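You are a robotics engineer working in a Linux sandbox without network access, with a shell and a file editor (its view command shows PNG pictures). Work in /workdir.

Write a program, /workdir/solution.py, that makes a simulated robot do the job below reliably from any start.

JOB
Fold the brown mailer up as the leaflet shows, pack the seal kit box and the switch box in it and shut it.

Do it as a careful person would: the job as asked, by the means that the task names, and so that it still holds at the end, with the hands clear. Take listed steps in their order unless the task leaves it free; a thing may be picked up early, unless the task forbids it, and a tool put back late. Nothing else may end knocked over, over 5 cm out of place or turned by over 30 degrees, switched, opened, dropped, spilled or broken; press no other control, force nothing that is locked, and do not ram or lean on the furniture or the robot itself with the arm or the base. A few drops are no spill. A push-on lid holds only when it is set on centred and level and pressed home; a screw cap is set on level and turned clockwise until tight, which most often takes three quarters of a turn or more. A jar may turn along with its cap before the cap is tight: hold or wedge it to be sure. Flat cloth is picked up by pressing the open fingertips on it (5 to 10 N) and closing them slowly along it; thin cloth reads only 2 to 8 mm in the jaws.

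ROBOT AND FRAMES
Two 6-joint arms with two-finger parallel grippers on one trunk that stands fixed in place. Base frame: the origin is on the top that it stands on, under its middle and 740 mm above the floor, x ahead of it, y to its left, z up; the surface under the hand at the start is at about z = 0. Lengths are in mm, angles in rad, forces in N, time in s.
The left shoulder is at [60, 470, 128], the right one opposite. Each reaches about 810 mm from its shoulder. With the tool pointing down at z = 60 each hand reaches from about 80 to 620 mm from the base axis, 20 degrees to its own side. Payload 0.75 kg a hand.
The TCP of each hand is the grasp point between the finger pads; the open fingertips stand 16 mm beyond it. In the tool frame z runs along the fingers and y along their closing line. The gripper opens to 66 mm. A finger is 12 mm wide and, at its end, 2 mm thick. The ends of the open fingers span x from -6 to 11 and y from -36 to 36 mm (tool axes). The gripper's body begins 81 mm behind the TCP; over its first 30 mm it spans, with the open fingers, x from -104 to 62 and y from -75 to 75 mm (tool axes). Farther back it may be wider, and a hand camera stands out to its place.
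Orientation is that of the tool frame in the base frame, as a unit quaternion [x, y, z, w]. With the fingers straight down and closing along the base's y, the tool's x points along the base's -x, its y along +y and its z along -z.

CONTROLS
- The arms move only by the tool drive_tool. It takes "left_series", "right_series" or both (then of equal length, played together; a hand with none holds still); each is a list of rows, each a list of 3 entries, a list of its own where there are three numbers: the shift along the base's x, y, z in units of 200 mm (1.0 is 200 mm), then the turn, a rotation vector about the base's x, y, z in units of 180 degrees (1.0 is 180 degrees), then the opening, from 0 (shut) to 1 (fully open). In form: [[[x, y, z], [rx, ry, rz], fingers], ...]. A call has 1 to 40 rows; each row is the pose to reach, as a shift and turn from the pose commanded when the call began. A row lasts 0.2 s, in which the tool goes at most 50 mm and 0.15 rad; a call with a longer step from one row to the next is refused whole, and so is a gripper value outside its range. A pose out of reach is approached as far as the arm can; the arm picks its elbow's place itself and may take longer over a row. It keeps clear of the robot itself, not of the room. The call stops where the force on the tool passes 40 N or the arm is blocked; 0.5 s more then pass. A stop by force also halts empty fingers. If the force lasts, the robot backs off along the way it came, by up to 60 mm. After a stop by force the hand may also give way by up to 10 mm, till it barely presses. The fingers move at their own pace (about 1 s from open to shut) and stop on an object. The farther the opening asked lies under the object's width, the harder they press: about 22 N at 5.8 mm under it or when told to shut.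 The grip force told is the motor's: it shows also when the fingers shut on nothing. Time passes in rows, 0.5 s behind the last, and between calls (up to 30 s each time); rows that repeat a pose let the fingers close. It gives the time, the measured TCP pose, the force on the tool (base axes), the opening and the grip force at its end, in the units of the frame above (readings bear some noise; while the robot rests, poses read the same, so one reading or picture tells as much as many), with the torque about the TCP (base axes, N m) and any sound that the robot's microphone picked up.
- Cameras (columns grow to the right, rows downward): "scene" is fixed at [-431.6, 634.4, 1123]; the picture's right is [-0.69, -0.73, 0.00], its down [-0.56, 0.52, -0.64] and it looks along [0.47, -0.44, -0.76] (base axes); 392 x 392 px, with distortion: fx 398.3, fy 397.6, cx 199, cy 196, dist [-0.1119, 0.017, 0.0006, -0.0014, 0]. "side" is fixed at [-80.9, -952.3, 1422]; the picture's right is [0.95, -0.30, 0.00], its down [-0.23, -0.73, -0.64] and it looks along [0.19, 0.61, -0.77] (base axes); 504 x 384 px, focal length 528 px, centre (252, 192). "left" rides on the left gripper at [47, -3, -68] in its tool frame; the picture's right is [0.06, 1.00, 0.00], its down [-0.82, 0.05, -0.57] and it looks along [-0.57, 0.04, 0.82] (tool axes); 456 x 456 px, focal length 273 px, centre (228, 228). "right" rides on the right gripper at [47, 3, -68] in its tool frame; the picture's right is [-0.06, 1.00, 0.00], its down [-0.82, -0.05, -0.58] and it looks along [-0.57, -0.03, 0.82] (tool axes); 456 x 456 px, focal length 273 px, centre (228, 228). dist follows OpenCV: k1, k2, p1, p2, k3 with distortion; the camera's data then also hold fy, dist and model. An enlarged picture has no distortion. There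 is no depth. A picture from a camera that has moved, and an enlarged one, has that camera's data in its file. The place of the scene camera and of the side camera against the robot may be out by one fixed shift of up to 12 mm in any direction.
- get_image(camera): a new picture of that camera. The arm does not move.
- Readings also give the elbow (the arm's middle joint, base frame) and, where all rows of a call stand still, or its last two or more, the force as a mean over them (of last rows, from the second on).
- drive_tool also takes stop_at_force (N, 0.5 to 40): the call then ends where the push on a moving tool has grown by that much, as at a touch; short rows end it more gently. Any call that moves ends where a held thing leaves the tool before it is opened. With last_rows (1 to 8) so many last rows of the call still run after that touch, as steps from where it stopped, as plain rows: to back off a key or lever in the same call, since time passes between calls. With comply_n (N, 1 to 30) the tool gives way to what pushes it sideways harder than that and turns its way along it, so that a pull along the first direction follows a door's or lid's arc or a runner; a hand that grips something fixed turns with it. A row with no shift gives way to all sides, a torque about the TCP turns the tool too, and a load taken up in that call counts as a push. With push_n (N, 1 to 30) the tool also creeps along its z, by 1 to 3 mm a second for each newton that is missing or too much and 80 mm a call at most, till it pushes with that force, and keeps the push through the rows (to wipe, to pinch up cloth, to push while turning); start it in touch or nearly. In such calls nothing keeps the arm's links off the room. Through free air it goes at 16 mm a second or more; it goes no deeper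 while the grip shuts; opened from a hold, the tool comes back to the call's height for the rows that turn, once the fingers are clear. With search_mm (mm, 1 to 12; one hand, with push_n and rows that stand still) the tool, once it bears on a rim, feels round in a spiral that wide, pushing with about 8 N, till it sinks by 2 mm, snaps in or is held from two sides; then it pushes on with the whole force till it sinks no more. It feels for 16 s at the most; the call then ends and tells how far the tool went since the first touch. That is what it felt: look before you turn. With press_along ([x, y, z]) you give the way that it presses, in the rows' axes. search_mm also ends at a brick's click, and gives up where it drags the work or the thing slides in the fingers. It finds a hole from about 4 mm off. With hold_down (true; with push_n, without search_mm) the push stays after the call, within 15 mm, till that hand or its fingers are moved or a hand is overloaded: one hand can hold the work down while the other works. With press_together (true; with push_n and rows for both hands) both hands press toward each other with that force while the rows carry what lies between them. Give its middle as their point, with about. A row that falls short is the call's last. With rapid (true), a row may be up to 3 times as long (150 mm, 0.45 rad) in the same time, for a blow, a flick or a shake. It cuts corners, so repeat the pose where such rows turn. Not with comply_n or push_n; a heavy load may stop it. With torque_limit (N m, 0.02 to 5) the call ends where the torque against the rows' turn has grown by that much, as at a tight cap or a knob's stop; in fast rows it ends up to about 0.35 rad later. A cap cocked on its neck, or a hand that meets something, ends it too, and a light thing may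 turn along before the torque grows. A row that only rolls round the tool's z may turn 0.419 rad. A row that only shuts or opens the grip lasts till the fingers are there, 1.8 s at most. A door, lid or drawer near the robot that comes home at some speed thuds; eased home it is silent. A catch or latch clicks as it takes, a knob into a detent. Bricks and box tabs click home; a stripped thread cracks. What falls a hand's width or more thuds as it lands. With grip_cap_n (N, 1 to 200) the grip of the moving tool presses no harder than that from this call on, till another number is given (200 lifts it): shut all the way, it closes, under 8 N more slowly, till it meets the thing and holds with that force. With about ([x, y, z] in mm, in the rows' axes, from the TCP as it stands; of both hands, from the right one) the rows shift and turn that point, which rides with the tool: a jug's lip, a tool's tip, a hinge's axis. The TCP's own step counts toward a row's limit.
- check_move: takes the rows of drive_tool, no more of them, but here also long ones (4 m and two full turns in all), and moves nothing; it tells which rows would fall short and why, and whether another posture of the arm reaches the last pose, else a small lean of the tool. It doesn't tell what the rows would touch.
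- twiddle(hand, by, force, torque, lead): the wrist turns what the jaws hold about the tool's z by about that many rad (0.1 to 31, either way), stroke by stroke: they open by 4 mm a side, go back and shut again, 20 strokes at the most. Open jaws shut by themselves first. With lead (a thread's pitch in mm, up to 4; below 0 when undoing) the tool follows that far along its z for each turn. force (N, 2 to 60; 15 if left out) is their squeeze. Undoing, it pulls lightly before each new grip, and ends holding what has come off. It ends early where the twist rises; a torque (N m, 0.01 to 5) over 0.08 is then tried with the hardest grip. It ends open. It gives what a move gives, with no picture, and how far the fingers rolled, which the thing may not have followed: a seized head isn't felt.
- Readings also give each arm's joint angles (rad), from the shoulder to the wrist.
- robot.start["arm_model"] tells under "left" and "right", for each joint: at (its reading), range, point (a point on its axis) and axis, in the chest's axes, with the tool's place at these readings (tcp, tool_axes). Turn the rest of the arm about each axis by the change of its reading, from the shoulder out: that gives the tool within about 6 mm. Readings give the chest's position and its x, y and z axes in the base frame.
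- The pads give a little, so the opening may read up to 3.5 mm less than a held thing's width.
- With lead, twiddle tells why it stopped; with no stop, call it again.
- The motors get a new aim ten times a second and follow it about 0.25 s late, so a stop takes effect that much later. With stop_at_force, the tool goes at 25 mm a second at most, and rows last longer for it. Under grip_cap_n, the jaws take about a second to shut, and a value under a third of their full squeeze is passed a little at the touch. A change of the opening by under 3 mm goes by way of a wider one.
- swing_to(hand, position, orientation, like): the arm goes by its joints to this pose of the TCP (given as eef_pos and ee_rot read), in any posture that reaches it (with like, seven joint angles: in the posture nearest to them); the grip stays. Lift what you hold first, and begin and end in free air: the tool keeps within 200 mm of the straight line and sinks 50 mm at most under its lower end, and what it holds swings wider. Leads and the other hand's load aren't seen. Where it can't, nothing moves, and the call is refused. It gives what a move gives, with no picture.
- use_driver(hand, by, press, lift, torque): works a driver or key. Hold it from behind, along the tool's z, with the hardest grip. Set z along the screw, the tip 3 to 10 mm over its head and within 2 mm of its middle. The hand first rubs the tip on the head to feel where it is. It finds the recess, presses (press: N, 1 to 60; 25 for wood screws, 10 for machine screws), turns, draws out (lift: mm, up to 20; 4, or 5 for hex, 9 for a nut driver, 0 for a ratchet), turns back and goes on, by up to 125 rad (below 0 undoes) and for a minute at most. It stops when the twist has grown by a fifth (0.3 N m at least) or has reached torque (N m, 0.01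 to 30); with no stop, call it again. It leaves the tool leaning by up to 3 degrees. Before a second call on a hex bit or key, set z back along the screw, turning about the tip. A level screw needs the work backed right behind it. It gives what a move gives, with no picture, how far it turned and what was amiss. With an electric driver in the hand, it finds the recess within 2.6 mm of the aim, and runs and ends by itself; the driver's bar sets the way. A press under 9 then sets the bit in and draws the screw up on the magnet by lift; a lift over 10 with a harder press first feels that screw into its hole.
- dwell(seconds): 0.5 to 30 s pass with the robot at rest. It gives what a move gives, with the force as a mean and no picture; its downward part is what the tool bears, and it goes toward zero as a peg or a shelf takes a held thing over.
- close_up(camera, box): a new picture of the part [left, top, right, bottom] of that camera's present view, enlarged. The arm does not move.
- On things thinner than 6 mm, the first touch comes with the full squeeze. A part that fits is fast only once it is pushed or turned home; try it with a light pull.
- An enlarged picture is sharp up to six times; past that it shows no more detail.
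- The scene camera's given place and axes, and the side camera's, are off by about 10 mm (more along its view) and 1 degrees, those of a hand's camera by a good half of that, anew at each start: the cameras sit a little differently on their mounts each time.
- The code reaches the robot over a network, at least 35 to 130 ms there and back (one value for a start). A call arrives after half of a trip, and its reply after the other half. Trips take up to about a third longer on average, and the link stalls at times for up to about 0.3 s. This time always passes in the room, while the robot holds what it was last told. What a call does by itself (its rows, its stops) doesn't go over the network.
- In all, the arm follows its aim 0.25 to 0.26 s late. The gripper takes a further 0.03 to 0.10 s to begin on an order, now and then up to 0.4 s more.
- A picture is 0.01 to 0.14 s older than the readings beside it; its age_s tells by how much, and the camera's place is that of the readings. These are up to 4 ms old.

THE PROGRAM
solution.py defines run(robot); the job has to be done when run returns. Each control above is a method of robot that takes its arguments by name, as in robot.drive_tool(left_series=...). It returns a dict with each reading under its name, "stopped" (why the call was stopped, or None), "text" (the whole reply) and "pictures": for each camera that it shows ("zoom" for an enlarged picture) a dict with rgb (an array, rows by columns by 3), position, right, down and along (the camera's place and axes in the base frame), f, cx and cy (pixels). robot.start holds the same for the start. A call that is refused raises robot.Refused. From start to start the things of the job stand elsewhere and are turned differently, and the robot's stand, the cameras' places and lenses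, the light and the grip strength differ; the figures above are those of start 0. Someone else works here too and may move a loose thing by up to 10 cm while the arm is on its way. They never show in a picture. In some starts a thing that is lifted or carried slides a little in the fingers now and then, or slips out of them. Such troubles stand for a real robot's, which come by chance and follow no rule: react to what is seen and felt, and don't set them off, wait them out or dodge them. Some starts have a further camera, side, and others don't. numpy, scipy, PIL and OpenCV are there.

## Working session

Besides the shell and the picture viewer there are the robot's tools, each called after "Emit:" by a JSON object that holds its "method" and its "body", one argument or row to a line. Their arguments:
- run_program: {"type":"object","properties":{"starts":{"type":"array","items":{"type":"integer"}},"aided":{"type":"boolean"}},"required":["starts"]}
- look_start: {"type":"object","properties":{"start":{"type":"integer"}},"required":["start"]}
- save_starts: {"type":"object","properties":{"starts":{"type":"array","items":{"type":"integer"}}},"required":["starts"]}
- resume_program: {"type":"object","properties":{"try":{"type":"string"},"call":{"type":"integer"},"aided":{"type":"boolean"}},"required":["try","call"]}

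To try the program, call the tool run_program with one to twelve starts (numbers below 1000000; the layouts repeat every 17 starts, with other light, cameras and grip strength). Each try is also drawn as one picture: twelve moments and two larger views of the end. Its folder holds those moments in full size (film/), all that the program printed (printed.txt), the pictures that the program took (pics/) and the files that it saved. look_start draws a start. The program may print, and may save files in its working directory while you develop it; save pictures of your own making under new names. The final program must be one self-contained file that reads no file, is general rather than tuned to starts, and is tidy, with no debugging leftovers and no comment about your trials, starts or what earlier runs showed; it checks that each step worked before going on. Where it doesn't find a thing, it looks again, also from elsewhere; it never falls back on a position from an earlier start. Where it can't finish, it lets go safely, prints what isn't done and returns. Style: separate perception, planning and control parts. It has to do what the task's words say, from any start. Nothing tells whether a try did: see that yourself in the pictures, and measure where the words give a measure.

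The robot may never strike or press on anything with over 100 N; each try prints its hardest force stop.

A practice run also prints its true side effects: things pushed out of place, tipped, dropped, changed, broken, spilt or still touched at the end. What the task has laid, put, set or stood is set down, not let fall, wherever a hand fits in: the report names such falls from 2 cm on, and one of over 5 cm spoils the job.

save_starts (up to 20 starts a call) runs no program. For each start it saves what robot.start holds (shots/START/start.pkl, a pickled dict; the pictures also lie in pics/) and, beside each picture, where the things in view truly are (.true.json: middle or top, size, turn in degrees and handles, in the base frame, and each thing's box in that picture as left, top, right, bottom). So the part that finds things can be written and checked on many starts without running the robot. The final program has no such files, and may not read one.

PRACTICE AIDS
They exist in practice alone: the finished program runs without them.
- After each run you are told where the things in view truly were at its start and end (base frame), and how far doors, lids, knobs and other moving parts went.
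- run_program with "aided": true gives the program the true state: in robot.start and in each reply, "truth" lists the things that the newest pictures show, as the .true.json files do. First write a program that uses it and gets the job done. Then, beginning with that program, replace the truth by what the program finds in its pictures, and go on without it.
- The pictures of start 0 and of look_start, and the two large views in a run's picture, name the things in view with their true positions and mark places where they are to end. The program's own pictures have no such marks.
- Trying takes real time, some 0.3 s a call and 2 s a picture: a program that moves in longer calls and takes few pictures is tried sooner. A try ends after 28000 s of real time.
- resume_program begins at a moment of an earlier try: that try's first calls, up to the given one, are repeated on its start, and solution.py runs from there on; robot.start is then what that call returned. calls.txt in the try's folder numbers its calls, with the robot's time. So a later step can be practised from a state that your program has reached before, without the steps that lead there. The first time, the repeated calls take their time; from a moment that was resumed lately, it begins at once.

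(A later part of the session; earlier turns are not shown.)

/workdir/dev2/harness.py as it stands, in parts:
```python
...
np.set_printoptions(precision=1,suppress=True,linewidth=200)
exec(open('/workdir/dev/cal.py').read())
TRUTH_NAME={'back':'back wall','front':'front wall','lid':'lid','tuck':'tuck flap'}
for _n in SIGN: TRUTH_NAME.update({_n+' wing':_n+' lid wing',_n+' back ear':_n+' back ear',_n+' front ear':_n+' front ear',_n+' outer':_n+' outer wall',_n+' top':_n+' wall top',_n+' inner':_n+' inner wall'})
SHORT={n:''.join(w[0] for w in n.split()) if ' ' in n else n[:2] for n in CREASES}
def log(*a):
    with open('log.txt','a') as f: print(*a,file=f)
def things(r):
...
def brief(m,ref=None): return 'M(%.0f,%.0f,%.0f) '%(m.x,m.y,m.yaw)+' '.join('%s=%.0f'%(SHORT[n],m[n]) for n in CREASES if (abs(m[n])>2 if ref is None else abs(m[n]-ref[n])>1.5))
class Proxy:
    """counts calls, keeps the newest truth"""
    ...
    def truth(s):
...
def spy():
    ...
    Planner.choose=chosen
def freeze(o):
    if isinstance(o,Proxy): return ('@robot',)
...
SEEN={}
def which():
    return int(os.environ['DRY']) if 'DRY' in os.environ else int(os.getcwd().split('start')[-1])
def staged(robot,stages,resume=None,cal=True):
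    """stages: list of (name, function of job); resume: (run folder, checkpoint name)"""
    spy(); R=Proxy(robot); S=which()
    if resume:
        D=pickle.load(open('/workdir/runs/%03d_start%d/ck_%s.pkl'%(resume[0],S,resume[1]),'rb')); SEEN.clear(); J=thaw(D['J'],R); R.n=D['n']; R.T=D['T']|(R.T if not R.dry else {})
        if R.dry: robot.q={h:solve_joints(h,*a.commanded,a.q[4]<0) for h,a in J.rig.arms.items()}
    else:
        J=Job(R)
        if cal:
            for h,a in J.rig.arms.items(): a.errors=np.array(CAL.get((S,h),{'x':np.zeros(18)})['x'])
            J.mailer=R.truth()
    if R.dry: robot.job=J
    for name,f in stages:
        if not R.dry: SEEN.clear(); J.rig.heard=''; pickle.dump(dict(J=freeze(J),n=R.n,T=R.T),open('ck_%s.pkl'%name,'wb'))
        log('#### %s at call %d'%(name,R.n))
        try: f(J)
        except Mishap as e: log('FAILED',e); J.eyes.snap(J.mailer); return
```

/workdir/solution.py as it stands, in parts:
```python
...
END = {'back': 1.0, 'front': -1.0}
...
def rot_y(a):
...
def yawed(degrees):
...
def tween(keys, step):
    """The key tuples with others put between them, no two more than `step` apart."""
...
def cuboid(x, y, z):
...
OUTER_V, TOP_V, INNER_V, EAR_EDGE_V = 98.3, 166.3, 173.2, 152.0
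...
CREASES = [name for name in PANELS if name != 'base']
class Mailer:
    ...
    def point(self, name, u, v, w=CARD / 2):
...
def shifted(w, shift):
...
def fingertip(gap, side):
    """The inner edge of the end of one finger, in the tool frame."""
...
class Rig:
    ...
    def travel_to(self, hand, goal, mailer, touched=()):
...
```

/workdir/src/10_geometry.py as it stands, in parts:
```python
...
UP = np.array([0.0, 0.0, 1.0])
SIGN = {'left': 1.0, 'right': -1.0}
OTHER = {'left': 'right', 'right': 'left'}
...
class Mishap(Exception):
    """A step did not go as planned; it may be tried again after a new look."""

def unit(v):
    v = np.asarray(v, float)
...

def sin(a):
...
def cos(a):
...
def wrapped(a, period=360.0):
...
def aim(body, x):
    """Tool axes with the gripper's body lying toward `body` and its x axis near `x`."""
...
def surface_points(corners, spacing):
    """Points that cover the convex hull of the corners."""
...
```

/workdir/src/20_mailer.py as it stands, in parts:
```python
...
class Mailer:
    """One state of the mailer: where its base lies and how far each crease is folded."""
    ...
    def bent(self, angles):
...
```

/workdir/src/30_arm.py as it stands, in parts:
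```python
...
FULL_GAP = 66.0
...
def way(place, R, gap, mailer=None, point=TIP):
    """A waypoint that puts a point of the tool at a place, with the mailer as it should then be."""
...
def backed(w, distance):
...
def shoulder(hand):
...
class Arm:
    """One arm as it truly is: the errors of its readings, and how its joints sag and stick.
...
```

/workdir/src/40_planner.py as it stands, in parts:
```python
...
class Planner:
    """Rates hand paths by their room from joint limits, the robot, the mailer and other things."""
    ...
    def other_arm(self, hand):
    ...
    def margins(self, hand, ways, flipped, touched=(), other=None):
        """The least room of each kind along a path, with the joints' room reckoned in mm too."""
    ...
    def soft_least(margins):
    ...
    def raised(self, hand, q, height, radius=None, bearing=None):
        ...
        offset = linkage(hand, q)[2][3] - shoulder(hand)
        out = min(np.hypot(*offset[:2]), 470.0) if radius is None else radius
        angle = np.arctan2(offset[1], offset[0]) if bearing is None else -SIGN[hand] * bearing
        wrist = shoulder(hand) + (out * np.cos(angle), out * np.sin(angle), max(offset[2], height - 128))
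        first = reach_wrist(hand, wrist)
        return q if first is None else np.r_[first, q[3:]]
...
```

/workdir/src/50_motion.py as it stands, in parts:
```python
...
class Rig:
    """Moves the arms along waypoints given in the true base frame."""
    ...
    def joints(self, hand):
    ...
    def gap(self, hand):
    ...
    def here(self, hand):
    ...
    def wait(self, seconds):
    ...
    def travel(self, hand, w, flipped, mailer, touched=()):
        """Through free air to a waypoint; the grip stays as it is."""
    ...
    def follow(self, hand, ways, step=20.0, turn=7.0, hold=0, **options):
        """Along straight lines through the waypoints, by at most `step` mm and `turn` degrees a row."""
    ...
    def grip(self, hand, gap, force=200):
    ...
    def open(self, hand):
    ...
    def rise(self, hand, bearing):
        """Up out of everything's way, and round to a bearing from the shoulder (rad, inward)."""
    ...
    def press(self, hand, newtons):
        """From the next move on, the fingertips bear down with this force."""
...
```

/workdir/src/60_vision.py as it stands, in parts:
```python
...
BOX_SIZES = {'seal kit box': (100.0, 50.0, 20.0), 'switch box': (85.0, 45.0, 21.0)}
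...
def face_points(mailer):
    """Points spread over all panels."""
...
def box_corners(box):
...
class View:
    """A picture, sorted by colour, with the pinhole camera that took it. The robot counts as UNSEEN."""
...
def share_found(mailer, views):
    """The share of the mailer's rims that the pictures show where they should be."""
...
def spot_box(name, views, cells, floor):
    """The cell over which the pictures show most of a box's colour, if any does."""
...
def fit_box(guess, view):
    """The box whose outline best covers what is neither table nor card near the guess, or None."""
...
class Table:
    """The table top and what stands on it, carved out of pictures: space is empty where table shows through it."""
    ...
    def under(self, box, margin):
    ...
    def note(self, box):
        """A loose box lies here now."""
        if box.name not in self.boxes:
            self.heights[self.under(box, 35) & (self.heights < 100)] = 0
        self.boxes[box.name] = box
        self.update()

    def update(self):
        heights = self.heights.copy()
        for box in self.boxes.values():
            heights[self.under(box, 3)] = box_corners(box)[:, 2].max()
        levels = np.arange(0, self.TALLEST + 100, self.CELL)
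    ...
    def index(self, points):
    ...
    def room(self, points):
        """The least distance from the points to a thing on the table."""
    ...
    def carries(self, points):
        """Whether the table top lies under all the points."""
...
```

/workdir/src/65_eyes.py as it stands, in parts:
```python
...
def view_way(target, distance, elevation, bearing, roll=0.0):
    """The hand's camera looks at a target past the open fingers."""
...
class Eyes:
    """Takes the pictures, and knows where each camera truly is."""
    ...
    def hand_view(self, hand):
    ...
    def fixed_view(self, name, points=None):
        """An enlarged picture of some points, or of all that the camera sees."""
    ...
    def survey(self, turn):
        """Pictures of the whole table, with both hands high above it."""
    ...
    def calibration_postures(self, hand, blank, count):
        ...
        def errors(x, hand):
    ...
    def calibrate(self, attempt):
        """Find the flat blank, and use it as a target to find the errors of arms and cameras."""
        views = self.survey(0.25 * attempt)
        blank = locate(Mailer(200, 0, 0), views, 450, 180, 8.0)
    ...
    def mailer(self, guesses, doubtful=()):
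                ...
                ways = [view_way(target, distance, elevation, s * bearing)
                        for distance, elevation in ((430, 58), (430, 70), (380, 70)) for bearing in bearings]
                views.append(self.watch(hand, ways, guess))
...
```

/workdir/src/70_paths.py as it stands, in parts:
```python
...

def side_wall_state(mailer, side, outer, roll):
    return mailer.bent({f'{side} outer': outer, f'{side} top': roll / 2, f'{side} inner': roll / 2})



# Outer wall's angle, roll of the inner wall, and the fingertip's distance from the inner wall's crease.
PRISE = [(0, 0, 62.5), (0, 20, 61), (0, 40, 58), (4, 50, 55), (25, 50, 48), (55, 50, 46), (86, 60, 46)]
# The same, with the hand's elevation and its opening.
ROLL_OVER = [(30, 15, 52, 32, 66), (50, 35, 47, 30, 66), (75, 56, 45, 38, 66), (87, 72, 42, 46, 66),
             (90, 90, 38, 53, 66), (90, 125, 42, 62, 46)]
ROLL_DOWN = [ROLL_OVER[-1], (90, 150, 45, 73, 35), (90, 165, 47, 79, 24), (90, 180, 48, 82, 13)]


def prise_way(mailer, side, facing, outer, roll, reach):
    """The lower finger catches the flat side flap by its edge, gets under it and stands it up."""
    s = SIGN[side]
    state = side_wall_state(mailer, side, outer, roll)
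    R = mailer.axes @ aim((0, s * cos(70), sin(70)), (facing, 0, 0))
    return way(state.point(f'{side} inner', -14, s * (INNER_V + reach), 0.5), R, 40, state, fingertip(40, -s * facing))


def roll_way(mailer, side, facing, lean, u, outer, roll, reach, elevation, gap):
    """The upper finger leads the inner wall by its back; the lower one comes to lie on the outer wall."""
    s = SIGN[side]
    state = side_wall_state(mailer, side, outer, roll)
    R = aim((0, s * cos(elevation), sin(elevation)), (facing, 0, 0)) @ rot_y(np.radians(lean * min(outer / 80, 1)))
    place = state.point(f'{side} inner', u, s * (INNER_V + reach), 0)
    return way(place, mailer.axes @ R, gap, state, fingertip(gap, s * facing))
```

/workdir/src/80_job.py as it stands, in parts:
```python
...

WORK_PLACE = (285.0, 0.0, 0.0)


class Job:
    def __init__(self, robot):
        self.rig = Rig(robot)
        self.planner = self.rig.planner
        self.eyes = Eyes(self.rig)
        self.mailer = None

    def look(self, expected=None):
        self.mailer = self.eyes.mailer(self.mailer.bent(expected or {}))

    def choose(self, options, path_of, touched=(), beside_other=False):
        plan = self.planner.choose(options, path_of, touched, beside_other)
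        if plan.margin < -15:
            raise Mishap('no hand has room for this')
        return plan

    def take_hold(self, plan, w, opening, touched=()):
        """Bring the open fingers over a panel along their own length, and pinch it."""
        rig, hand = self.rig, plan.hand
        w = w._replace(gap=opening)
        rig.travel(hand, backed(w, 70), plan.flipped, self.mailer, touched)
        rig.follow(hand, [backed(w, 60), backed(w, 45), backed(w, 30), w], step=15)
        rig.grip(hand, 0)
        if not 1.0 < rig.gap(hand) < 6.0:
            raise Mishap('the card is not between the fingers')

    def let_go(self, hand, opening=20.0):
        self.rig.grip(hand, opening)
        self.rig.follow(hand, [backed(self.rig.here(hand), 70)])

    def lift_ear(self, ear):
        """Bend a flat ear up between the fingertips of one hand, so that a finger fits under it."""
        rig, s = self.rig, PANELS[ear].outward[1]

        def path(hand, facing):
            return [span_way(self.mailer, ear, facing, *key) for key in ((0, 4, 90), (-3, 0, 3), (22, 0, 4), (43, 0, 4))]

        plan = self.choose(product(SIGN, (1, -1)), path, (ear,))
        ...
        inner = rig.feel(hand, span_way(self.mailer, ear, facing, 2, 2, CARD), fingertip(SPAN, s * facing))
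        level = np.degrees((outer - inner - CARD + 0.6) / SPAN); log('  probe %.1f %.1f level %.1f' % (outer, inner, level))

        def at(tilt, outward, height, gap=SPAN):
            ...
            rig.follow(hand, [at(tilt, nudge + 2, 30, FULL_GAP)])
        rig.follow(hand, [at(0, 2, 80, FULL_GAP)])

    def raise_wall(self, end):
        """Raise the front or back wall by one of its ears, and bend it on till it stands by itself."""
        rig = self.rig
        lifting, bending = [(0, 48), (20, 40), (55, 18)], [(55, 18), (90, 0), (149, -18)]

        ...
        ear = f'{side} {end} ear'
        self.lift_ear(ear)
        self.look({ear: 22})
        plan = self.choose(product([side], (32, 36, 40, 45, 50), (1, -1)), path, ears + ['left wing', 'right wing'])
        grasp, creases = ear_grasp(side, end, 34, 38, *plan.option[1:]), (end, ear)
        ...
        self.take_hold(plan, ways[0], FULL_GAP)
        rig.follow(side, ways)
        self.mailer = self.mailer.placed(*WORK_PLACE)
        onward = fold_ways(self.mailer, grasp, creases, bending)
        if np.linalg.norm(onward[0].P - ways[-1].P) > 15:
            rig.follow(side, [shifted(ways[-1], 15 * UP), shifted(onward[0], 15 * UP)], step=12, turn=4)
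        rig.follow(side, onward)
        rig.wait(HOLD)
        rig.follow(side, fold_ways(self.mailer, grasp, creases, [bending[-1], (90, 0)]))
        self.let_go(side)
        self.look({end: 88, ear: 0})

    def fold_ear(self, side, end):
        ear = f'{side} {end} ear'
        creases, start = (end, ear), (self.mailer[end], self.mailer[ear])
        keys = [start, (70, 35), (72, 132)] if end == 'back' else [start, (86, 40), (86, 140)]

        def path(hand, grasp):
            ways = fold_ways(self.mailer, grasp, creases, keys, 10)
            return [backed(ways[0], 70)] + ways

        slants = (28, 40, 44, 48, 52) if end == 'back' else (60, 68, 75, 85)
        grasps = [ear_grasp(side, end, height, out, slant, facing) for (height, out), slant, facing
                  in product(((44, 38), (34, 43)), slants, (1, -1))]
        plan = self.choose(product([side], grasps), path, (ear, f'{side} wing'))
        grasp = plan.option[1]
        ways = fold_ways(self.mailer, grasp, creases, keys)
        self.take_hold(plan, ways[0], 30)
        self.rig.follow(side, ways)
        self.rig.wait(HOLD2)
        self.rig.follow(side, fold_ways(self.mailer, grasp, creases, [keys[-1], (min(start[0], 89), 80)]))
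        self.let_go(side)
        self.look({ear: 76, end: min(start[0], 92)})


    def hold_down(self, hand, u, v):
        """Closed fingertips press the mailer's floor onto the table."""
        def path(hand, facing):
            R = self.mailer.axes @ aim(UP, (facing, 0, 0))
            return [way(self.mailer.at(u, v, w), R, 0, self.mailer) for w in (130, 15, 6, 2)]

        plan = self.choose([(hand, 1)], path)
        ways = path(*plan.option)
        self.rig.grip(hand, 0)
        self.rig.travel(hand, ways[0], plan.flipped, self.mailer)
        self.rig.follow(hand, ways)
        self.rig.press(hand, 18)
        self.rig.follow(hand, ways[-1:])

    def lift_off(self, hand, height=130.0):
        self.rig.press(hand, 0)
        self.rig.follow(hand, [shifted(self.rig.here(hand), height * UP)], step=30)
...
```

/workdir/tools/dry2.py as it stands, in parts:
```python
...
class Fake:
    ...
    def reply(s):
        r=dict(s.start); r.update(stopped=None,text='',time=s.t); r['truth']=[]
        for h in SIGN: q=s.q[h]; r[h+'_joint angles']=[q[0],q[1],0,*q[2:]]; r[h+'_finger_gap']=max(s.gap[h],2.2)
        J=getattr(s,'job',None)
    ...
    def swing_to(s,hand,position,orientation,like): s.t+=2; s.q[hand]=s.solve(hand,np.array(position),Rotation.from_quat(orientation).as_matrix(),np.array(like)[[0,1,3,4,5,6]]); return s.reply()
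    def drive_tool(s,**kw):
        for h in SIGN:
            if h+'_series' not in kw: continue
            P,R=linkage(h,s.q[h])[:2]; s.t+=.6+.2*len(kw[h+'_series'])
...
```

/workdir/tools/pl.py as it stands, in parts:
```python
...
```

```bash
cd /workdir; df -h /workdir | tail -1; du -sh runs; python - <<'E'
s=open('src/40_planner.py').read()
s=s.replace("""        out = min(np.hypot(*offset[:2]), 470.0) if radius is None else radius
        angle = np.arctan2(offset[1], offset[0]) if bearing is None else -SIGN[hand] * bearing
        wrist = shoulder(hand) + (out * np.cos(angle), out * np.sin(angle), max(offset[2], height - 128))
""","""        up = max(offset[2], height - shoulder(hand)[2])
        out = min(np.hypot(*offset[:2]), 470.0, np.sqrt(max(575 ** 2 - up ** 2, 0))) if radius is None else radius
        angle = np.arctan2(offset[1], offset[0]) if bearing is None else -SIGN[hand] * bearing
        wrist = shoulder(hand) + (out * np.cos(angle), out * np.sin(angle), up)
""")
open('src/40_planner.py','w').write(s)
s=open('src/65_eyes.py').read()
s=s.replace("self.survey(0.25 * attempt)","self.survey(-0.25 * attempt)")
open('src/65_eyes.py','w').write(s)
s=open('src/70_paths.py').read()
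s+='''


def box_way(box, turn, height, gap, mailer=None):
    """The fingers stand on either side of a box, across its width, their tips at a height over its floor."""
    R = aim(UP, (cos(box.yaw + turn), sin(box.yaw + turn), 0))
    return way((box.x, box.y, box.floor + height), R, gap, mailer)
'''
open('src/70_paths.py','w').write(s)
s=open('src/80_job.py').read()
a=s.index("WORK_PLACE"); b=s.index("    def choose(")
s=s[:a]+'''WORK_PLACE = (285.0, 0.0, 0.0)
TRIES = 4


class Job:
    def __init__(self, robot):
        self.rig = Rig(robot)
        self.planner = self.rig.planner
        self.eyes = Eyes(self.rig)
        self.mailer = None
        self.guesses = []

    def expect(self, angles, place=None):
        """What the next look may show, the latest guess first."""
        guess = (self.guesses or [self.mailer])[0].bent(angles)
        self.guesses.insert(0, guess.placed(*place) if place else guess)

    def look(self, doubtful=()):
        self.mailer = self.eyes.mailer(self.guesses + [self.mailer], doubtful)
        self.guesses = []

    def ensure(self, what, done, action, creases):
        """Do a step and look at the outcome, till it is done."""
        for _ in range(TRIES):
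            if done():
                return
            try:
                action()
            except Mishap as mishap:
                print(f'{what}: {mishap}')
                self.withdraw()
            self.look(creases)
        if not done():
            raise Unfinished(what)

    def withdraw(self):
        """Let go of whatever the hands touch, and draw them back."""
        for hand, arm in self.rig.arms.items():
            self.rig.press(hand, 0)
            if self.rig.here(hand).P[2] < 260:
                for move in (lambda: self.let_go(hand, min(FULL_GAP, self.rig.gap(hand) + 16)),
                             lambda: self.lift_off(hand, 60)):
                    try:
                        move()
                    except Mishap as mishap:
                        print(f'drawing back: {mishap}')

    def get_ready(self):
        for attempt in range(TRIES):
            try:
                self.mailer, views = self.eyes.calibrate(attempt)
                for name in BOX_SIZES:
                    self.find_box(name, spot_box(name, views, Table.CELLS, 0.0))
                return
            except Mishap as mishap:
                print(f'getting ready: {mishap}')
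        raise Unfinished('finding the mailer and the boxes')

    def find_box(self, name, guess):
        """Look closely where a box is thought to be; if it is not there, look over the whole table."""
        for attempt in range(TRIES):
            box = guess and self.eyes.box(guess, self.mailer)
            if box:
                self.planner.table.note(box)
                return box
            guess = spot_box(name, self.eyes.survey(-0.25 * attempt), Table.CELLS, 0.0)
        raise Mishap(f'the {name} is not to be seen')

    def move_box(self, box, goal_of):
        """Pick a box up and set it down; goal_of(hand, turn) gives the place for that grip."""
        rig, table = self.rig, self.planner.table

        def path(hand, turn):
            goal = goal_of(hand, turn)
            return [box_way(at, turn, height, FULL_GAP, self.mailer) for at, height in
                    ((box, 5), (box, 100), (goal, 100), (goal, 5))]

        plan = self.choose(product(SIGN, (0, 180)), path, ('things',))
        hand, turn = plan.option
        rig.open(hand)
        rig.travel(hand, box_way(box, turn, 100, FULL_GAP), plan.flipped, self.mailer)
        seen = fit_box(box, self.eyes.hand_view(hand))
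        if seen is None or np.hypot(seen.x - box.x, seen.y - box.y) > 12:
            raise Mishap(f'the {box.name} has moved')
        box, goal = seen._replace(yaw=box.yaw + wrapped(seen.yaw - box.yaw, 180)), goal_of(hand, turn)
        rig.follow(hand, [box_way(box, turn, height, FULL_GAP) for height in (40, 14, 5)])
        rig.grip(hand, 0, 15)
        width = BOX_SIZES[box.name][1]
        rig.follow(hand, [box_way(at, turn, 100, 0) for at in (box, goal)], step=25)
        if abs(rig.gap(hand) - width) > 6:
            raise Mishap(f'the {box.name} is not in the fingers')
        rig.follow(hand, [box_way(goal, turn, height, 0) for height in (25, 10, 5)])
        rig.grip(hand, width + 12)
        table.note(goal)
        rig.follow(hand, [box_way(goal, turn, 110, width + 12)], step=30)

    def clear_away(self, name):
        """Move a box out of the room that the mailer needs."""
        table = self.planner.table
        standing = self.mailer.bent({'back': 60}).placed(*WORK_PLACE)
        swept = np.vstack([face_points(m)[:, :2] for m in (self.mailer, standing) if m is standing or True])
        low = np.vstack([points[points[:, 2] < 60, :2] for points in map(face_points, (self.mailer.bent({'back': 20}), standing))])
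        zone = cv2.convexHull(low.astype(np.float32))

        def clear_by(box):
            return min(-cv2.pointPolygonTest(zone, (x, y), True) for x, y, _ in box_corners(box))

        for _ in range(TRIES):
            box = table.boxes[name]
            if clear_by(box) > 45:
                return
            s = 1 if box.y > 0 else -1
            spots = [box._replace(x=x, y=s * y, yaw=box.yaw + wrapped(-box.yaw, 180))
                     for x in range(250, 540, 20) for y in range(260, 560, 20)]
            table.forget(name)
            spots = [spot for spot in spots if clear_by(spot) > 70 and table.carries(box_corners(spot))
                     and table.room(surface_points(box_corners(spot), 20)) > 45
                     and 290 < np.linalg.norm(shoulder('left')[:2] - (spot.x, s * spot.y)) < 480]
            table.note(box)
            if not spots:
                break
            goal = min(spots, key=lambda spot: np.hypot(spot.x - box.x, spot.y - box.y))
            try:
                self.move_box(box, lambda hand, turn: goal)
            except Mishap as mishap:
                print(f'clearing the table: {mishap}')
                self.withdraw()
            self.find_box(name, table.boxes[name])
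        raise Unfinished(f'making room for the mailer')

'''+s[b:]
s=s.replace("        swept = np.vstack([face_points(m)[:, :2] for m in (self.mailer, standing) if m is standing or True])\n","")
s=s.replace("; log('  probe %.1f %.1f level %.1f' % (outer, inner, level))","")
s=s.replace("""        rig.follow(hand, [at(0, 2, 80, FULL_GAP)])
""","""        rig.follow(hand, [at(0, 2, 80, FULL_GAP)])
        self.expect({ear: 22})
""")
s=s.replace("""        self.lift_ear(ear)
        self.look({ear: 22})
""","""        self.ensure(f'lifting the {ear}', lambda: self.mailer[ear] > 13, lambda: self.lift_ear(ear), [ear])
""")
s=s.replace("(149, -18)]","(148, -16)]")
s=s.replace("""        rig.follow(side, ways)
        self.mailer = self.mailer.placed(*WORK_PLACE)
        onward = fold_ways(self.mailer, grasp, creases, bending)
""","""        self.expect({end: 25, ear: 20})
        rig.follow(side, ways)
        placed = self.mailer.placed(*WORK_PLACE)
        onward = fold_ways(placed, grasp, creases, bending)
        self.expect({end: 85, ear: 0}, WORK_PLACE)
""")
s=s.replace("""        rig.wait(HOLD)
        rig.follow(side, fold_ways(self.mailer, grasp, creases, [bending[-1], (90, 0)]))
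        self.let_go(side)
        self.look({end: 88, ear: 0})
""","""        rig.wait(25)
        rig.follow(side, fold_ways(placed, grasp, creases, [bending[-1], (90, 0)]))
        self.let_go(side)
""")
a=s.index("    def fold_ear(")
s=s[:a]+'''    def fold_ear(self, side, end):
        ear = f'{side} {end} ear'
        creases, start = (end, ear), (self.mailer[end], self.mailer[ear])
        keys = [start] + (V['bk'] if end == 'back' else V['fk'])

        def path(hand, grasp):
            ways = fold_ways(self.mailer, grasp, creases, keys, 10)
            return [backed(ways[0], 70)] + ways

        slants = (28, 40, 44, 48, 52) if end == 'back' else (60, 68, 75)
        grasps = [ear_grasp(side, end, height, out, slant, facing) for (height, out), slant, facing
                  in product(((44, 38), (34, 43)), slants, (1, -1))]
        plan = self.choose(product([side], grasps), path, (ear, f'{side} wing'))
        grasp = plan.option[1]
        ways = fold_ways(self.mailer, grasp, creases, keys)
        self.hold_down(OTHER[side], 0, -200 * SIGN[side])
        self.take_hold(plan, ways[0], 30)
        self.expect({ear: 78})
        self.rig.follow(side, ways)
        self.rig.wait(18)
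        self.rig.follow(side, fold_ways(self.mailer, grasp, creases, [keys[-1], (min(start[0], 89), 82)]))
        self.let_go(side)
        self.lift_off(OTHER[side])

    def hold_down(self, hand, u, v):
        """Closed fingertips press the mailer onto the table."""
        def path(hand, turn):
            R = self.mailer.axes @ aim(UP, (cos(turn), sin(turn), 0))
            return [way(self.mailer.at(u, v, w), R, 0, self.mailer) for w in (130, 15, 6, 2)]

        plan = self.choose([(hand, 0 if abs(v) < 100 else 90 * SIGN[hand])], path)
        ways = path(*plan.option)
        self.rig.grip(hand, 0)
        self.rig.travel(hand, ways[0], plan.flipped, self.mailer)
        self.rig.follow(hand, ways)
        self.rig.press(hand, 18)
        self.rig.follow(hand, ways[-1:])

'''+s[s.index("    def lift_off("):]
open('src/80_job.py','w').write(s)
s=open('src/10_geometry.py').read()
s=s.replace('''def unit(v):''','''class Unfinished(Exception):
    """A step could not be done, even after several tries."""


def unit(v):''')
open('src/10_geometry.py','w').write(s)
s=open('src/60_vision.py').read()
s=s.replace('''        if box.name not in self.boxes:
            self.heights[self.under(box, 35) & (self.heights < 100)] = 0
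        self.boxes[box.name] = box
        self.update()
''','''        self.heights[self.under(box, 35) & (self.heights < 100)] = 0
        self.boxes[box.name] = box
        self.update()

    def forget(self, name):
        del self.boxes[name]
        self.update()
''')
open('src/60_vision.py','w').write(s)
E
sed -n '/def lift_off/,$p' src/80_job.py | head -5
```

```text
/dev/vda        252G  2.0G   80G   3% /
566M	runs
    def lift_off(self, hand, height=130.0):
        self.rig.press(hand, 0)
        self.rig.follow(hand, [shifted(self.rig.here(hand), height * UP)], step=30)

    def roll_wall(self, side):
```

```bash
cd /workdir; cat > tools/t16.py <<'E'
exec(open('/workdir/tools/pl.py').read())
m=Mailer(285,0,0,{'back':82,'front':84})
def best(side,end,keys,slants,m):
    ear=f'{side} {end} ear'; out=[]
    for (h,o),sl,f in product(((44,38),(34,43),(50,30)),slants,(1,-1)):
        g=ear_grasp(side,end,h,o,sl,f); ways=fold_ways(m,g,(end,ear),keys,10); ways=[backed(ways[0],70)]+ways
        for fl in (0,1):
            W=PL.margins(side,ways,fl,(ear,f'{side} wing')); out.append((PL.soft_least(W),(h,o,sl,f,fl),{k:int(v) for k,v in sorted(W.items(),key=lambda t:t[1]) if v<10}))
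    out.sort(key=lambda t:-t[0]); print(end,keys[1:],'%.0f'%out[0][0],*out[0][1:])
for keys in ([(70,35),(72,132)],[(82,35),(82,132)],[(76,35),(82,132)],[(76,35),(86,125)],[(76,35),(80,142)],[(76,35),(72,142)],[(82,35),(84,120)]):
    best('left','back',[(82,0)]+keys,(22,28,34,40,44,48,52,58),m)
m2=m.bent({'left back ear':75,'right back ear':75})
for keys in ([(82,70),(82,135)],[(85,70),(85,143)],[(85,70),(85,150)]):
    best('left','front',[(84,0)]+keys,(52,60,68,75,85),m2)
m3=m2.bent({'left front ear':85,'right front ear':85})
best('right','back',[(80,75),(91,88)],(28,40,48,55,65),m3)
E
python tools/t16.py
```

```text
back [(70, 35), (72, 132)] 2 (44, 38, 40, 1, 0) {'wrist': 6, 'tuck': 9}
back [(82, 35), (82, 132)] -7 (44, 38, 48, 1, 0) {'tuck': -2, 'lid': 0, 'wrist': 2, 'left wing': 3, 'front': 8}
back [(76, 35), (82, 132)] -4 (44, 38, 44, 1, 0) {'tuck': 2, 'wrist': 2, 'front': 5, 'lid': 5, 'left wing': 8, 'left front ear': 9}
back [(76, 35), (86, 125)] -5 (50, 30, 44, 1, 0) {'tuck': 0, 'wrist': 3, 'front': 5, 'left wing': 5, 'lid': 7, 'left front ear': 9}
back [(76, 35), (80, 142)] -7 (44, 38, 44, 1, 0) {'lid': -1, 'tuck': -1, 'wrist': 2, 'left wing': 8}
back [(76, 35), (72, 142)] -6 (44, 38, 44, 1, 0) {'lid': -1, 'tuck': -1, 'wrist': 4, 'left wing': 8}
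back [(82, 35), (84, 120)] -6 (44, 38, 48, 1, 0) {'tuck': 1, 'wrist': 1, 'left wing': 3, 'lid': 4, 'front': 5, 'left front ear': 8}
front [(82, 70), (82, 135)] 11 (34, 43, 75, 1, 0) {}
front [(85, 70), (85, 143)] 6 (50, 30, 75, 1, 0) {'front': 6}
front [(85, 70), (85, 150)] 0 (50, 30, 85, 1, 0) {'front': 2, 'joints': 6}
back [(91, 88)] 8 (50, 30, 55, -1, 0) {}
```

```bash
cd /workdir; python - <<'E'
s=open('src/70_paths.py').read()
a=s.index("def side_wall_state"); b=s.index("def box_way")
s=s[:a]+'''def side_wall_state(mailer, side, outer, roll):
    return mailer.bent({f'{side} outer': outer, f'{side} top': roll / 2, f'{side} inner': roll / 2})


def roll_of(mailer, side):
    return mailer[f'{side} top'] + mailer[f'{side} inner']


def prise_way(mailer, side, facing, angle, reach):
    """One fingertip bears against the edge of a flat side flap and leads it up."""
    s = SIGN[side]
    state = mailer.bent({f'{side} outer': 0, f'{side} top': 0.3 * angle, f'{side} inner': 0.7 * angle})
    R = mailer.axes @ aim((0, s * cos(70), sin(70)), (facing, 0, 0))
    return way(state.point(f'{side} inner', -8, s * (INNER_V + reach), 0.5), R, 40, state, fingertip(40, -s * facing))


# Outer wall's angle, roll of the inner wall, the fingertip's distance from the inner wall's crease,
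# the hand's elevation and its opening.
ROLL_UP = [(18, 28, 57, 34, 0), (36, 35, 53, 32, 0), (55, 43, 49, 30, 0), (66, 49, 47, 32, 30), (76, 56, 45, 38, 66)]
ROLL_OVER = [ROLL_UP[-1], (87, 72, 42, 46, 66), (90, 90, 38, 53, 66), (90, 125, 42, 62, 46)]
ROLL_DOWN = [ROLL_OVER[-1], (90, 150, 45, 73, 35), (90, 165, 47, 79, 24), (90, 180, 48, 82, 13)]


def roll_way(mailer, side, facing, lean, u, outer, roll, reach, elevation, gap):
    """The upper finger leads the inner wall by its back; the lower one comes to lie on the outer wall."""
    s = SIGN[side]
    state = side_wall_state(mailer, side, outer, roll)
    R = aim((0, s * cos(elevation), sin(elevation)), (facing, 0, 0)) @ rot_y(np.radians(lean * min(outer / 80, 1)))
    place = state.point(f'{side} inner', u, s * (INNER_V + reach), 0)
    return way(place, mailer.axes @ R, gap, state, fingertip(gap, s * facing))


'''+s[b:]
open('src/70_paths.py','w').write(s)
s=open('src/80_job.py').read()
s=s.replace("product(((44, 38), (34, 43)), slants","product(((44, 38), (34, 43), (50, 30)), slants")
s=s[:s.index("    def roll_wall(")]+'''    def prise_flap(self, side):
        """Bend the edge of a flat side flap up, so that the fingers fit under it."""
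        rig = self.rig

        def path(hand, facing, keys=((0, 76), (0, 62.5), (20, 61), (40, 59), (66, 58))):
            return [prise_way(self.mailer, side, facing, *key) for key in tween(keys, 2.5)]

        plan = self.choose(product([side], (1, -1)), lambda *option: path(*option)[::8], [f'{side} inner'])
        ways = path(*plan.option)
        self.hold_down(OTHER[side], 0, -200 * SIGN[side])
        rig.grip(side, ways[0].gap)
        rig.travel(side, shifted(ways[0], 60 * UP), plan.flipped, self.mailer)
        rig.follow(side, [shifted(ways[0], z * UP) for z in (12, 4, 0)])
        rig.press(side, 4)
        rig.follow(side, ways[:7])
        rig.press(side, 0)
        self.expect({f'{side} inner': 22})
        rig.follow(side, ways[7:])
        rig.wait(6)
        rig.follow(side, [backed(rig.here(side), 50)])
        self.lift_off(OTHER[side])

    def hold_upright(self, hand):
        """Pinch a folded back ear, draw the back wall upright by it and bear down on it."""
        ear = f'{hand} back ear'
        keys = [(self.mailer['back'], self.mailer[ear]), (91, 88)]

        def path(hand, grasp):
            ways = fold_ways(self.mailer, grasp, ('back', ear), keys)
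            return [backed(ways[0], 70)] + ways

        grasps = [ear_grasp(hand, 'back', 44, 34, slant, facing) for slant, facing in product((48, 55, 62), (1, -1))]
        plan = self.choose(product([hand], grasps), path, (ear, f'{hand} front ear'))
        ways = path(*plan.option)[1:]
        self.take_hold(plan, ways[0], 24)
        self.rig.follow(hand, ways)
        self.rig.press(hand, 14)
        self.rig.follow(hand, ways[-1:])

    def roll_wall(self, side):
        """Raise a side wall over the ears and roll its inner half down till the tabs click."""
        rig, inner, holder = self.rig, f'{side} inner', OTHER[side]
        upright = V['hold'] == 'B' and side == 'left'
        mailer = self.mailer.bent({'back': 91}) if upright else self.mailer

        def path(hand, facing, lean, u, keys=ROLL_UP + ROLL_OVER[1:] + ROLL_DOWN[1:], step=70):
            return [roll_way(mailer, side, facing, lean, u, *key) for key in tween(keys, step)]

        touched = [f'{side} {part}' for part in ('inner', 'top', 'outer', 'back ear', 'front ear')]
        plan = self.choose(product([side], (1, -1), (-4, -8), (-26, -18)), path, touched)
        if upright:
            self.hold_upright(holder)
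        else:
            self.hold_down(holder, *((0, -200 * SIGN[side]) if side == 'left' else (-24, -50 * SIGN[side])))
        ways = path(*plan.option, ROLL_UP, 5)
        edge = self.mailer.point(inner, plan.option[3], SIGN[side] * (INNER_V + 66), 0)
        under = way((*edge[:2], max(edge[2] - 14, 5)), ways[0].R, 0)
        outward = self.mailer.axes[:, 1] * SIGN[side]
        rig.grip(side, 0)
        rig.travel(side, shifted(under, 30 * outward + 50 * UP), plan.flipped, mailer)
        rig.follow(side, [shifted(under, 18 * outward + 3 * UP), shifted(under, 6 * outward), shifted(under, -7 * outward)], step=8)
        self.expect({f'{side} outer': 45, inner: 25})
        rig.follow(side, ways, step=8)
        self.eyes.snap(self.mailer, 150, (0, 100 * SIGN[side], 50))
        for k in range(len(ROLL_OVER) - 1):
            rig.follow(side, path(*plan.option, ROLL_OVER[k:k + 2], 5))
        self.eyes.snap(self.mailer, 150, (0, 100 * SIGN[side], 50))
        if side == 'right':
            self.lift_off(holder, 150)
            rig.follow(holder, [shifted(rig.here(holder), (0, -80 * SIGN[side], 0))], step=30)
        self.expect({f'{side} outer': 90, f'{side} top': 90, inner: 90, 'back': 88, 'front': 88,
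                     f'{side} back ear': 90, f'{side} front ear': 90})
        for k in range(len(ROLL_DOWN) - 1):
            rig.follow(side, path(*plan.option, ROLL_DOWN[k:k + 2], 5))
        self.eyes.snap(self.mailer, 150, (0, 100 * SIGN[side], 50))
        rig.grip(side, 0)
        self.let_go(side, 26)
        rig.press(holder, 0)
        if upright:
            self.let_go(holder)
        elif side == 'left':
            self.lift_off(holder)

    def steps(self):
        """Each step: its name, the test that it is done, the action, and the creases that it bends."""
        for end in END:
            yield (f'raising the {end} wall', lambda: self.mailer[end] > 68, lambda: self.raise_wall(end),
                   [end] + [f'{side} {end} ear' for side in SIGN])
        for end, side in product(END, SIGN):
            ear = f'{side} {end} ear'
            yield f'folding the {ear} in', lambda: self.mailer[ear] > 62, lambda: self.fold_ear(side, end), [ear]
        for side in SIGN:
            creases = [f'{side} {part}' for part in ('outer', 'top', 'inner')]
            yield (f'lifting the {side} flap', lambda: roll_of(self.mailer, side) > 12, lambda: self.prise_flap(side), creases[2:])
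            yield (f'rolling the {side} wall', lambda: roll_of(self.mailer, side) > 170, lambda: self.roll_wall(side), creases)
'''
open('src/80_job.py','w').write(s)

h=open('dev2/harness.py').read()
h=h.replace("exec(open('/workdir/dev/cal.py').read())\n","")
h=h[:h.index("def freeze(o)")]+'''def which():
    return int(os.environ['DRY']) if 'DRY' in os.environ else int(os.getcwd().split('start')[-1])
def diff(m,t,tol=3.5): return 'd(%.1f,%.1f,%.1f) '%(m.x-t.x,m.y-t.y,wrapped(m.yaw-t.yaw))+' '.join('%s=%.0f/%.0f'%(SHORT[n],m[n],t[n]) for n in CREASES if abs(m[n]-t[n])>tol)
print=log
_vinit=View.__init__
def _keep(s,picture,position,axes):
    _vinit(s,picture,position,axes); s.picture=picture
View.__init__=_keep
def pack_views(views): return [dict(png=cv2.imencode('.png',v.picture['rgb'])[1],f=v.f,c=v.centre,position=v.position,axes=v.axes) for v in views]
def state(m): return (m.x,m.y,m.yaw,m.angles)
def snap(s,m,half=170,at=(0,0,50)):
    if not s.rig.robot.dry:
        for c in s.fixed: s.fixed_view(c,m.at(*at)+cuboid((-half*.6,half*.6),(-half*.6,half*.6),(-40,40)))
Eyes.snap=snap
def spy_eyes(R):
    global fitted
    fit=fitted
    def fitted(guesses,views,doubtful):
        t=time.process_time(); m=fit(guesses,views,doubtful); T=R.truth() if R.T else m
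        log('  look',brief(m),'|',diff(m,T),'share %.2f %.1fs'%(share_found(m,views),time.process_time()-t))
        pickle.dump(dict(views=pack_views(views),guesses=[state(g) for g in guesses],doubtful=list(doubtful),truth=state(T),fit=state(m)),open('look_%03d.pkl'%R.n,'wb')); return m
    cal=Eyes.calibrate
    def calibrate(s,attempt):
        t=time.process_time(); m,views=cal(s,attempt); T=R.truth() if R.T else m
        log('  calibrated',brief(m),'|',diff(m,T),list(s.fixed),'%.0fs'%(time.process_time()-t),[np.degrees(a.errors[:6]).round(1) for a in s.rig.arms.values()])
        pickle.dump(dict(views=pack_views(views),blank=state(m),truth=state(T),T=R.T,errors={h:a.errors for h,a in s.rig.arms.items()}),open('calib.pkl','wb')); return m,views
    Eyes.calibrate=calibrate
    global fit_box
    fb=fit_box
    def fit_box(guess,view):
        b=fb(guess,view); t=R.T.get(guess.name)
        log('  box',guess.name,b and '(%.0f,%.0f,%.0f)'%b[1:4],t and b and 'd(%.1f,%.1f,%.1f)'%(b.x-t['centre'][0],b.y-t['centre'][1],wrapped(b.yaw-t['yaw'],180)) or t and t['centre'])
        pickle.dump(dict(views=pack_views([view]),guess=tuple(guess),truth=t),open('box_%03d.pkl'%R.n,'wb')); return b
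    ens=Job.ensure
    def ensure(s,what,done,action,creases):
        def act(): log('#### %s at call %d'%(what,R.n)); action()
        ens(s,what,done,act,creases)
    Job.ensure=ensure
def dry_eyes(R):
    Eyes.hand_view=lambda s,h:None; Eyes.fixed_view=lambda s,n,p=None:None
    global fitted,share_found,fit_box,spot_box
    fitted=lambda g,v,d:g[0]; share_found=lambda m,v:1; fit_box=lambda g,v:g
    def spot_box(name,views,cells,floor):
        t=R.T[name]; return TB[0].boxes.get(name) or Box(name,*t['centre'][:2],t['yaw'],0.)
    TB=[]
    def calibrate(s,attempt):
        m=R.truth(); s.survey(0); t=Table.__new__(Table); t.top=(t.CELLS[...,0]>-45).astype(np.uint8); t.heights=np.zeros(t.top.shape); t.boxes={}; L=R.T.get('mailer leaflet')
        if L:
            d=(t.CELLS-L['centre'])@yawed(L['yaw']); t.heights=np.where((abs(d[...,0])<210)&(abs(d[...,1])<97),np.minimum(265,(d[...,1]+100)*2.6),0)
        t.update(); s.planner.table=t; TB.append(t)
        for h in SIGN:
            for q in s.calibration_postures(h,m,14): s.rig.travel_to(h,q,None)
            s.rig.rise(h,.1)
        return m,[]
    Eyes.calibrate=calibrate
def staged(robot,until=None):
    spy(); R=Proxy(robot); J=Job(R)
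    if R.dry: robot.job=J; dry_eyes(R)
    spy_eyes(R) if not R.dry else None
    try:
        J.get_ready()
        for name in BOX_SIZES: log('#### clear',name,'at call',R.n); J.clear_away(name)
        for step in J.steps():
            if R.dry: log('####',step[0],'at call',R.n)
            J.ensure(*step)
            if until and until in step[0]: break
        log('DONE')
    except (Mishap,Unfinished) as e: log('FAILED',e)
'''
open('dev2/harness.py','w').write(h)
E
cat > tools/mk2.sh <<'E'
#!/bin/bash
cd /workdir; cat src/*.py dev2/harness.py "$@" > solution.py
E
cat > dev2/x2.py <<'E'
def run(robot):
    global V,TRIES; TRIES=2
    BK=[[(70,35),(72,132)],[(76,35),(80,128)],[(76,35),(82,138)]]
    i=[0,1,3,4,5,8].index(which()%17) if which()%17 in [0,1,3,4,5,8] else 1
    V=dict(bk=BK[i%3],fk=[(85,70),(85,143)],hold='AB'[i%2]); log(V)
    staged(robot)
E
tools/mk2.sh dev2/x2.py; time python tools/dry2.py 4
```

```text
Traceback (most recent call last):
  File "/workdir/tools/dry2.py", line 49, in <module>
    try: run(R_)
         ~~~^^^^
  File "<string>", line 1699, in run
  File "<string>", line 1576, in log
TypeError: log() got an unexpected keyword argument 'file'

During handling of the above exception, another exception occurred:

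Traceback (most recent call last):
  File "/workdir/tools/dry2.py", line 50, in <module>
    finally: print(''.join(l for l in open('log.txt') if l[0] in ' #F' or 'MISHAP' in l)[:6000],'time',R_.t)
             ~~~~~^^^^^^^^^^^^^^^^^^^^^^^^^^^^^^^^^^^^^^^^^^^^^^^^^^^^^^^^^^^^^^^^^^^^^^^^^^^^^^^^^^^^^^^^^^
  File "<string>", line 1576, in log
TypeError: log() got an unexpected keyword argument 'file'

real	0m1.714s
user	0m1.520s
sys	0m0.338s
```

```bash
cd /workdir; python - <<'E'
h=open('dev2/harness.py').read()
h=h.replace("with open('log.txt','a') as f: print(*a,file=f)","with open('log.txt','a') as f: f.write(' '.join(map(str,a))+'\\n')")
open('dev2/harness.py','w').write(h)
d=open('tools/dry2.py').read()
d=d.replace("finally: print(''.join(l for l in open('log.txt') if l[0] in ' #F' or 'MISHAP' in l)[:6000],'time',R_.t)","finally: sys.stdout.write(''.join(l[:170].rstrip()+'\\n' for l in open('log.txt') if not l[0].isdigit() or 'MISHAP' in l)[:7000]+'time %d\\n'%R_.t)")
open('tools/dry2.py','w').write(d)
E
tools/mk2.sh dev2/x2.py; time python tools/dry2.py 4; wc -l solution.py
```

```text
{'bk': [(70, 35), (72, 132)], 'fk': [(85, 70), (85, 143)], 'hold': 'B'}
#### clear seal kit box at call 42
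#### clear switch box at call 42
  plan ('right', 180)  31 {} 0.0s
clearing the table: the switch box is not in the fingers
  plan ('right', 180)  31 {} 0.0s
clearing the table: the switch box is not in the fingers
FAILED making room for the mailer
time 115
1700 solution.py
real	0m5.075s
user	0m4.915s
sys	0m0.336s
```

```bash
cd /workdir; wc -l src/*; python - <<'E'
d=open('tools/dry2.py').read()
d=d.replace("r[h+'_finger_gap']=max(s.gap[h],2.2)","r[h+'_finger_gap']=max(s.gap[h],47 if getattr(s,'cap',0)==15 else 2.2)")
d=d.replace("    def drive_tool(s,**kw):\n","    def drive_tool(s,**kw):\n        s.cap=kw.get('grip_cap_n',getattr(s,'cap',0))\n")
open('tools/dry2.py','w').write(d)
E
python tools/dry2.py 4
```

```text
  102 src/10_geometry.py
   87 src/20_mailer.py
  133 src/30_arm.py
  153 src/40_planner.py
  127 src/50_motion.py
  360 src/60_vision.py
  183 src/65_eyes.py
   71 src/70_paths.py
  351 src/80_job.py
 1567 total
{'bk': [(70, 35), (72, 132)], 'fk': [(85, 70), (85, 143)], 'hold': 'B'}
#### clear seal kit box at call 42
#### clear switch box at call 42
  plan ('right', 180)  31 {} 0.0s
#### raising the back wall at call 51
  plan ('left', 40, 1) flip 0 {'shoulder': 3, 'left wing': 6, 'table': 11} 0.2s
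  plan ('left', -1)  27 {} 0.0s
raising the back wall: the right hand has no room to look
FAILED the right hand has no room to look
time 136
```

```bash
cd /workdir; cat > tools/t17.py <<'E'
exec(open('/workdir/tools/vz.py').read())
arms={h:Arm(h) for h in SIGN}; PL=Planner(arms)
for tgt in ((250,170,30),(300,0,30),(180,200,30)):
  w=view_way(tgt,430,58,100); arms['left'].q=arms['left'].joints(w.P,w.R,False); o=PL.other_arm('right')
  for d,e in ((430,58),(430,50),(480,50),(380,70)):
    for b in (100,85,120):
        w=view_way(tgt,d,e,-b); print(tgt,d,e,b,{k:int(v) for k,v in PL.margins('right',[w],False,(),o).items() if v<25})
E
python tools/t17.py
```

```text
(250, 170, 30) 430 58 100 {'reach': -100}
(250, 170, 30) 430 58 85 {'reach': -100}
(250, 170, 30) 430 58 120 {'reach': -100}
(250, 170, 30) 430 50 100 {}
(250, 170, 30) 430 50 85 {}
(250, 170, 30) 430 50 120 {'mast': 23}
(250, 170, 30) 480 50 100 {}
(250, 170, 30) 480 50 85 {}
(250, 170, 30) 480 50 120 {'mast': 23}
(250, 170, 30) 380 70 100 {'reach': -100}
(250, 170, 30) 380 70 85 {'reach': -100}
(250, 170, 30) 380 70 120 {'reach': -100}
(300, 0, 30) 430 58 100 {}
(300, 0, 30) 430 58 85 {}
(300, 0, 30) 430 58 120 {}
(300, 0, 30) 430 50 100 {}
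(300, 0, 30) 430 50 85 {}
(300, 0, 30) 430 50 120 {}
(300, 0, 30) 480 50 100 {}
(300, 0, 30) 480 50 85 {}
(300, 0, 30) 480 50 120 {}
(300, 0, 30) 380 70 100 {'joints': -4}
(300, 0, 30) 380 70 85 {'reach': -100}
(300, 0, 30) 380 70 120 {'joints': 0}
(180, 200, 30) 430 58 100 {'reach': -100}
(180, 200, 30) 430 58 85 {'reach': -100}
(180, 200, 30) 430 58 120 {'reach': -100}
(180, 200, 30) 430 50 100 {}
(180, 200, 30) 430 50 85 {}
(180, 200, 30) 430 50 120 {'mast': -31}
(180, 200, 30) 480 50 100 {}
(180, 200, 30) 480 50 85 {}
(180, 200, 30) 480 50 120 {'mast': -31, 'joints': 24}
(180, 200, 30) 380 70 100 {'reach': -100}
(180, 200, 30) 380 70 85 {'reach': -100}
(180, 200, 30) 380 70 120 {'reach': -100}
```

```bash
cd /workdir; sed -i 's/((430, 58), (430, 70), (380, 70))/((430, 56), (450, 47), (400, 66))/' src/65_eyes.py; tools/mk2.sh dev2/x2.py; python tools/dry2.py 4; for s in 0 1 3 5 8; do echo == $s; python tools/dry2.py $s | grep -v "plan\|####" ; done
```

```text
{'bk': [(70, 35), (72, 132)], 'fk': [(85, 70), (85, 143)], 'hold': 'B'}
#### clear seal kit box at call 42
#### clear switch box at call 42
  plan ('right', 180)  31 {} 0.0s
#### raising the back wall at call 51
  plan ('left', 40, 1) flip 0 {'shoulder': 3, 'left wing': 6, 'table': 11} 0.2s
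  plan ('left', -1)  27 {} 0.0s
  plan ('left', 40, 1) flip 0 {'shoulder': 3, 'left wing': 6, 'table': 11} 0.2s
#### raising the front wall at call 94
  plan ('right', 40, 1) flip -6 {'right wing': -2, 'wrist': 1, 'joints': 2, 'shoulder': 10, 'table': 11} 0.3s
  plan ('right', -1)  25 {} 0.0s
  plan ('right', 45, 1) flip -5 {'right wing': -1, 'wrist': 0, 'table': 4, 'joints': 8, 'shoulder': 13} 0.2s
#### folding the left back ear in at call 136
  plan ('left', Grasp(panel='left back ear', point=(105.5, 133.0), slant=(50.00000000000001), facing=1.0))  2 {'wrist': 6, 'tuck': 9, 'lid': 11, 'left wing': 13} 0.8s
  plan ('right', -90.0)  22 {} 0.0s
#### folding the right back ear in at call 155
  plan ('right', Grasp(panel='right back ear', point=(105.5, -133.0), slant=(-50.00000000000001), facing=-1.0))  2 {'wrist': 6, 'tuck': 9, 'lid': 11, 'right wing': 13} 0.
  plan ('left', 90.0)  21 {} 0.0s
#### folding the left front ear in at call 174
  plan ('left', Grasp(panel='left front ear', point=(-111.5, 125.0), slant=(165.00000000000003), facing=-1.0))  5 {'front': 6, 'joints': 13} 0.8s
  plan ('right', -90.0)  21 {} 0.0s
#### folding the right front ear in at call 192
  plan ('right', Grasp(panel='right front ear', point=(-111.5, -125.0), slant=(-165.00000000000003), facing=1.0))  5 {'front': 6, 'joints': 13} 0.9s
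  plan ('left', 90.0)  21 {} 0.0s
#### lifting the left flap at call 210
  plan ('left', -1)  25 {} 0.1s
  plan ('right', -90.0)  21 {} 0.0s
#### rolling the left wall at call 227
  plan ('left', 1, -4, -26) flip 1 {'joints': 4, 'left wing': 10, 'lid': 11, 'shoulder': 11} 0.2s
  plan ('right', Grasp(panel='right back ear', point=(105.5, -129.0), slant=(-35.00000000000001), facing=1.0)) flip 13 {} 0.1s
#### lifting the right flap at call 262
  plan ('right', -1)  23 {} 0.1s
  plan ('left', 90.0)  18 {} 0.0s
#### rolling the right wall at call 279
  plan ('right', 1, -8, -26) flip 3 {'right wing': 9, 'lid': 10, 'joints': 11, 'shoulder': 12} 0.3s
  plan ('left', 0)  3 {'left inner': 8, 'front': 10, 'left top': 10, 'left front ear': 13} 0.0s
DONE
time 692
== 0
{'bk': [(70, 35), (72, 132)], 'fk': [(85, 70), (85, 143)], 'hold': 'A'}
getting ready: no clear way for the left arm
getting ready: no clear way for the left arm
FAILED finding the mailer and the boxes
time 38
== 1
{'bk': [(76, 35), (80, 128)], 'fk': [(85, 70), (85, 143)], 'hold': 'B'}
getting ready: no clear way for the left arm
getting ready: no clear way for the left arm
FAILED finding the mailer and the boxes
time 86
== 3
{'bk': [(76, 35), (82, 138)], 'fk': [(85, 70), (85, 143)], 'hold': 'A'}
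getting ready: no clear way for the left arm
getting ready: no clear way for the left arm
FAILED finding the mailer and the boxes
time 54
== 5
{'bk': [(76, 35), (80, 128)], 'fk': [(85, 70), (85, 143)], 'hold': 'A'}
DONE
time 693
== 8
{'bk': [(76, 35), (82, 138)], 'fk': [(85, 70), (85, 143)], 'hold': 'B'}
DONE
time 702
```

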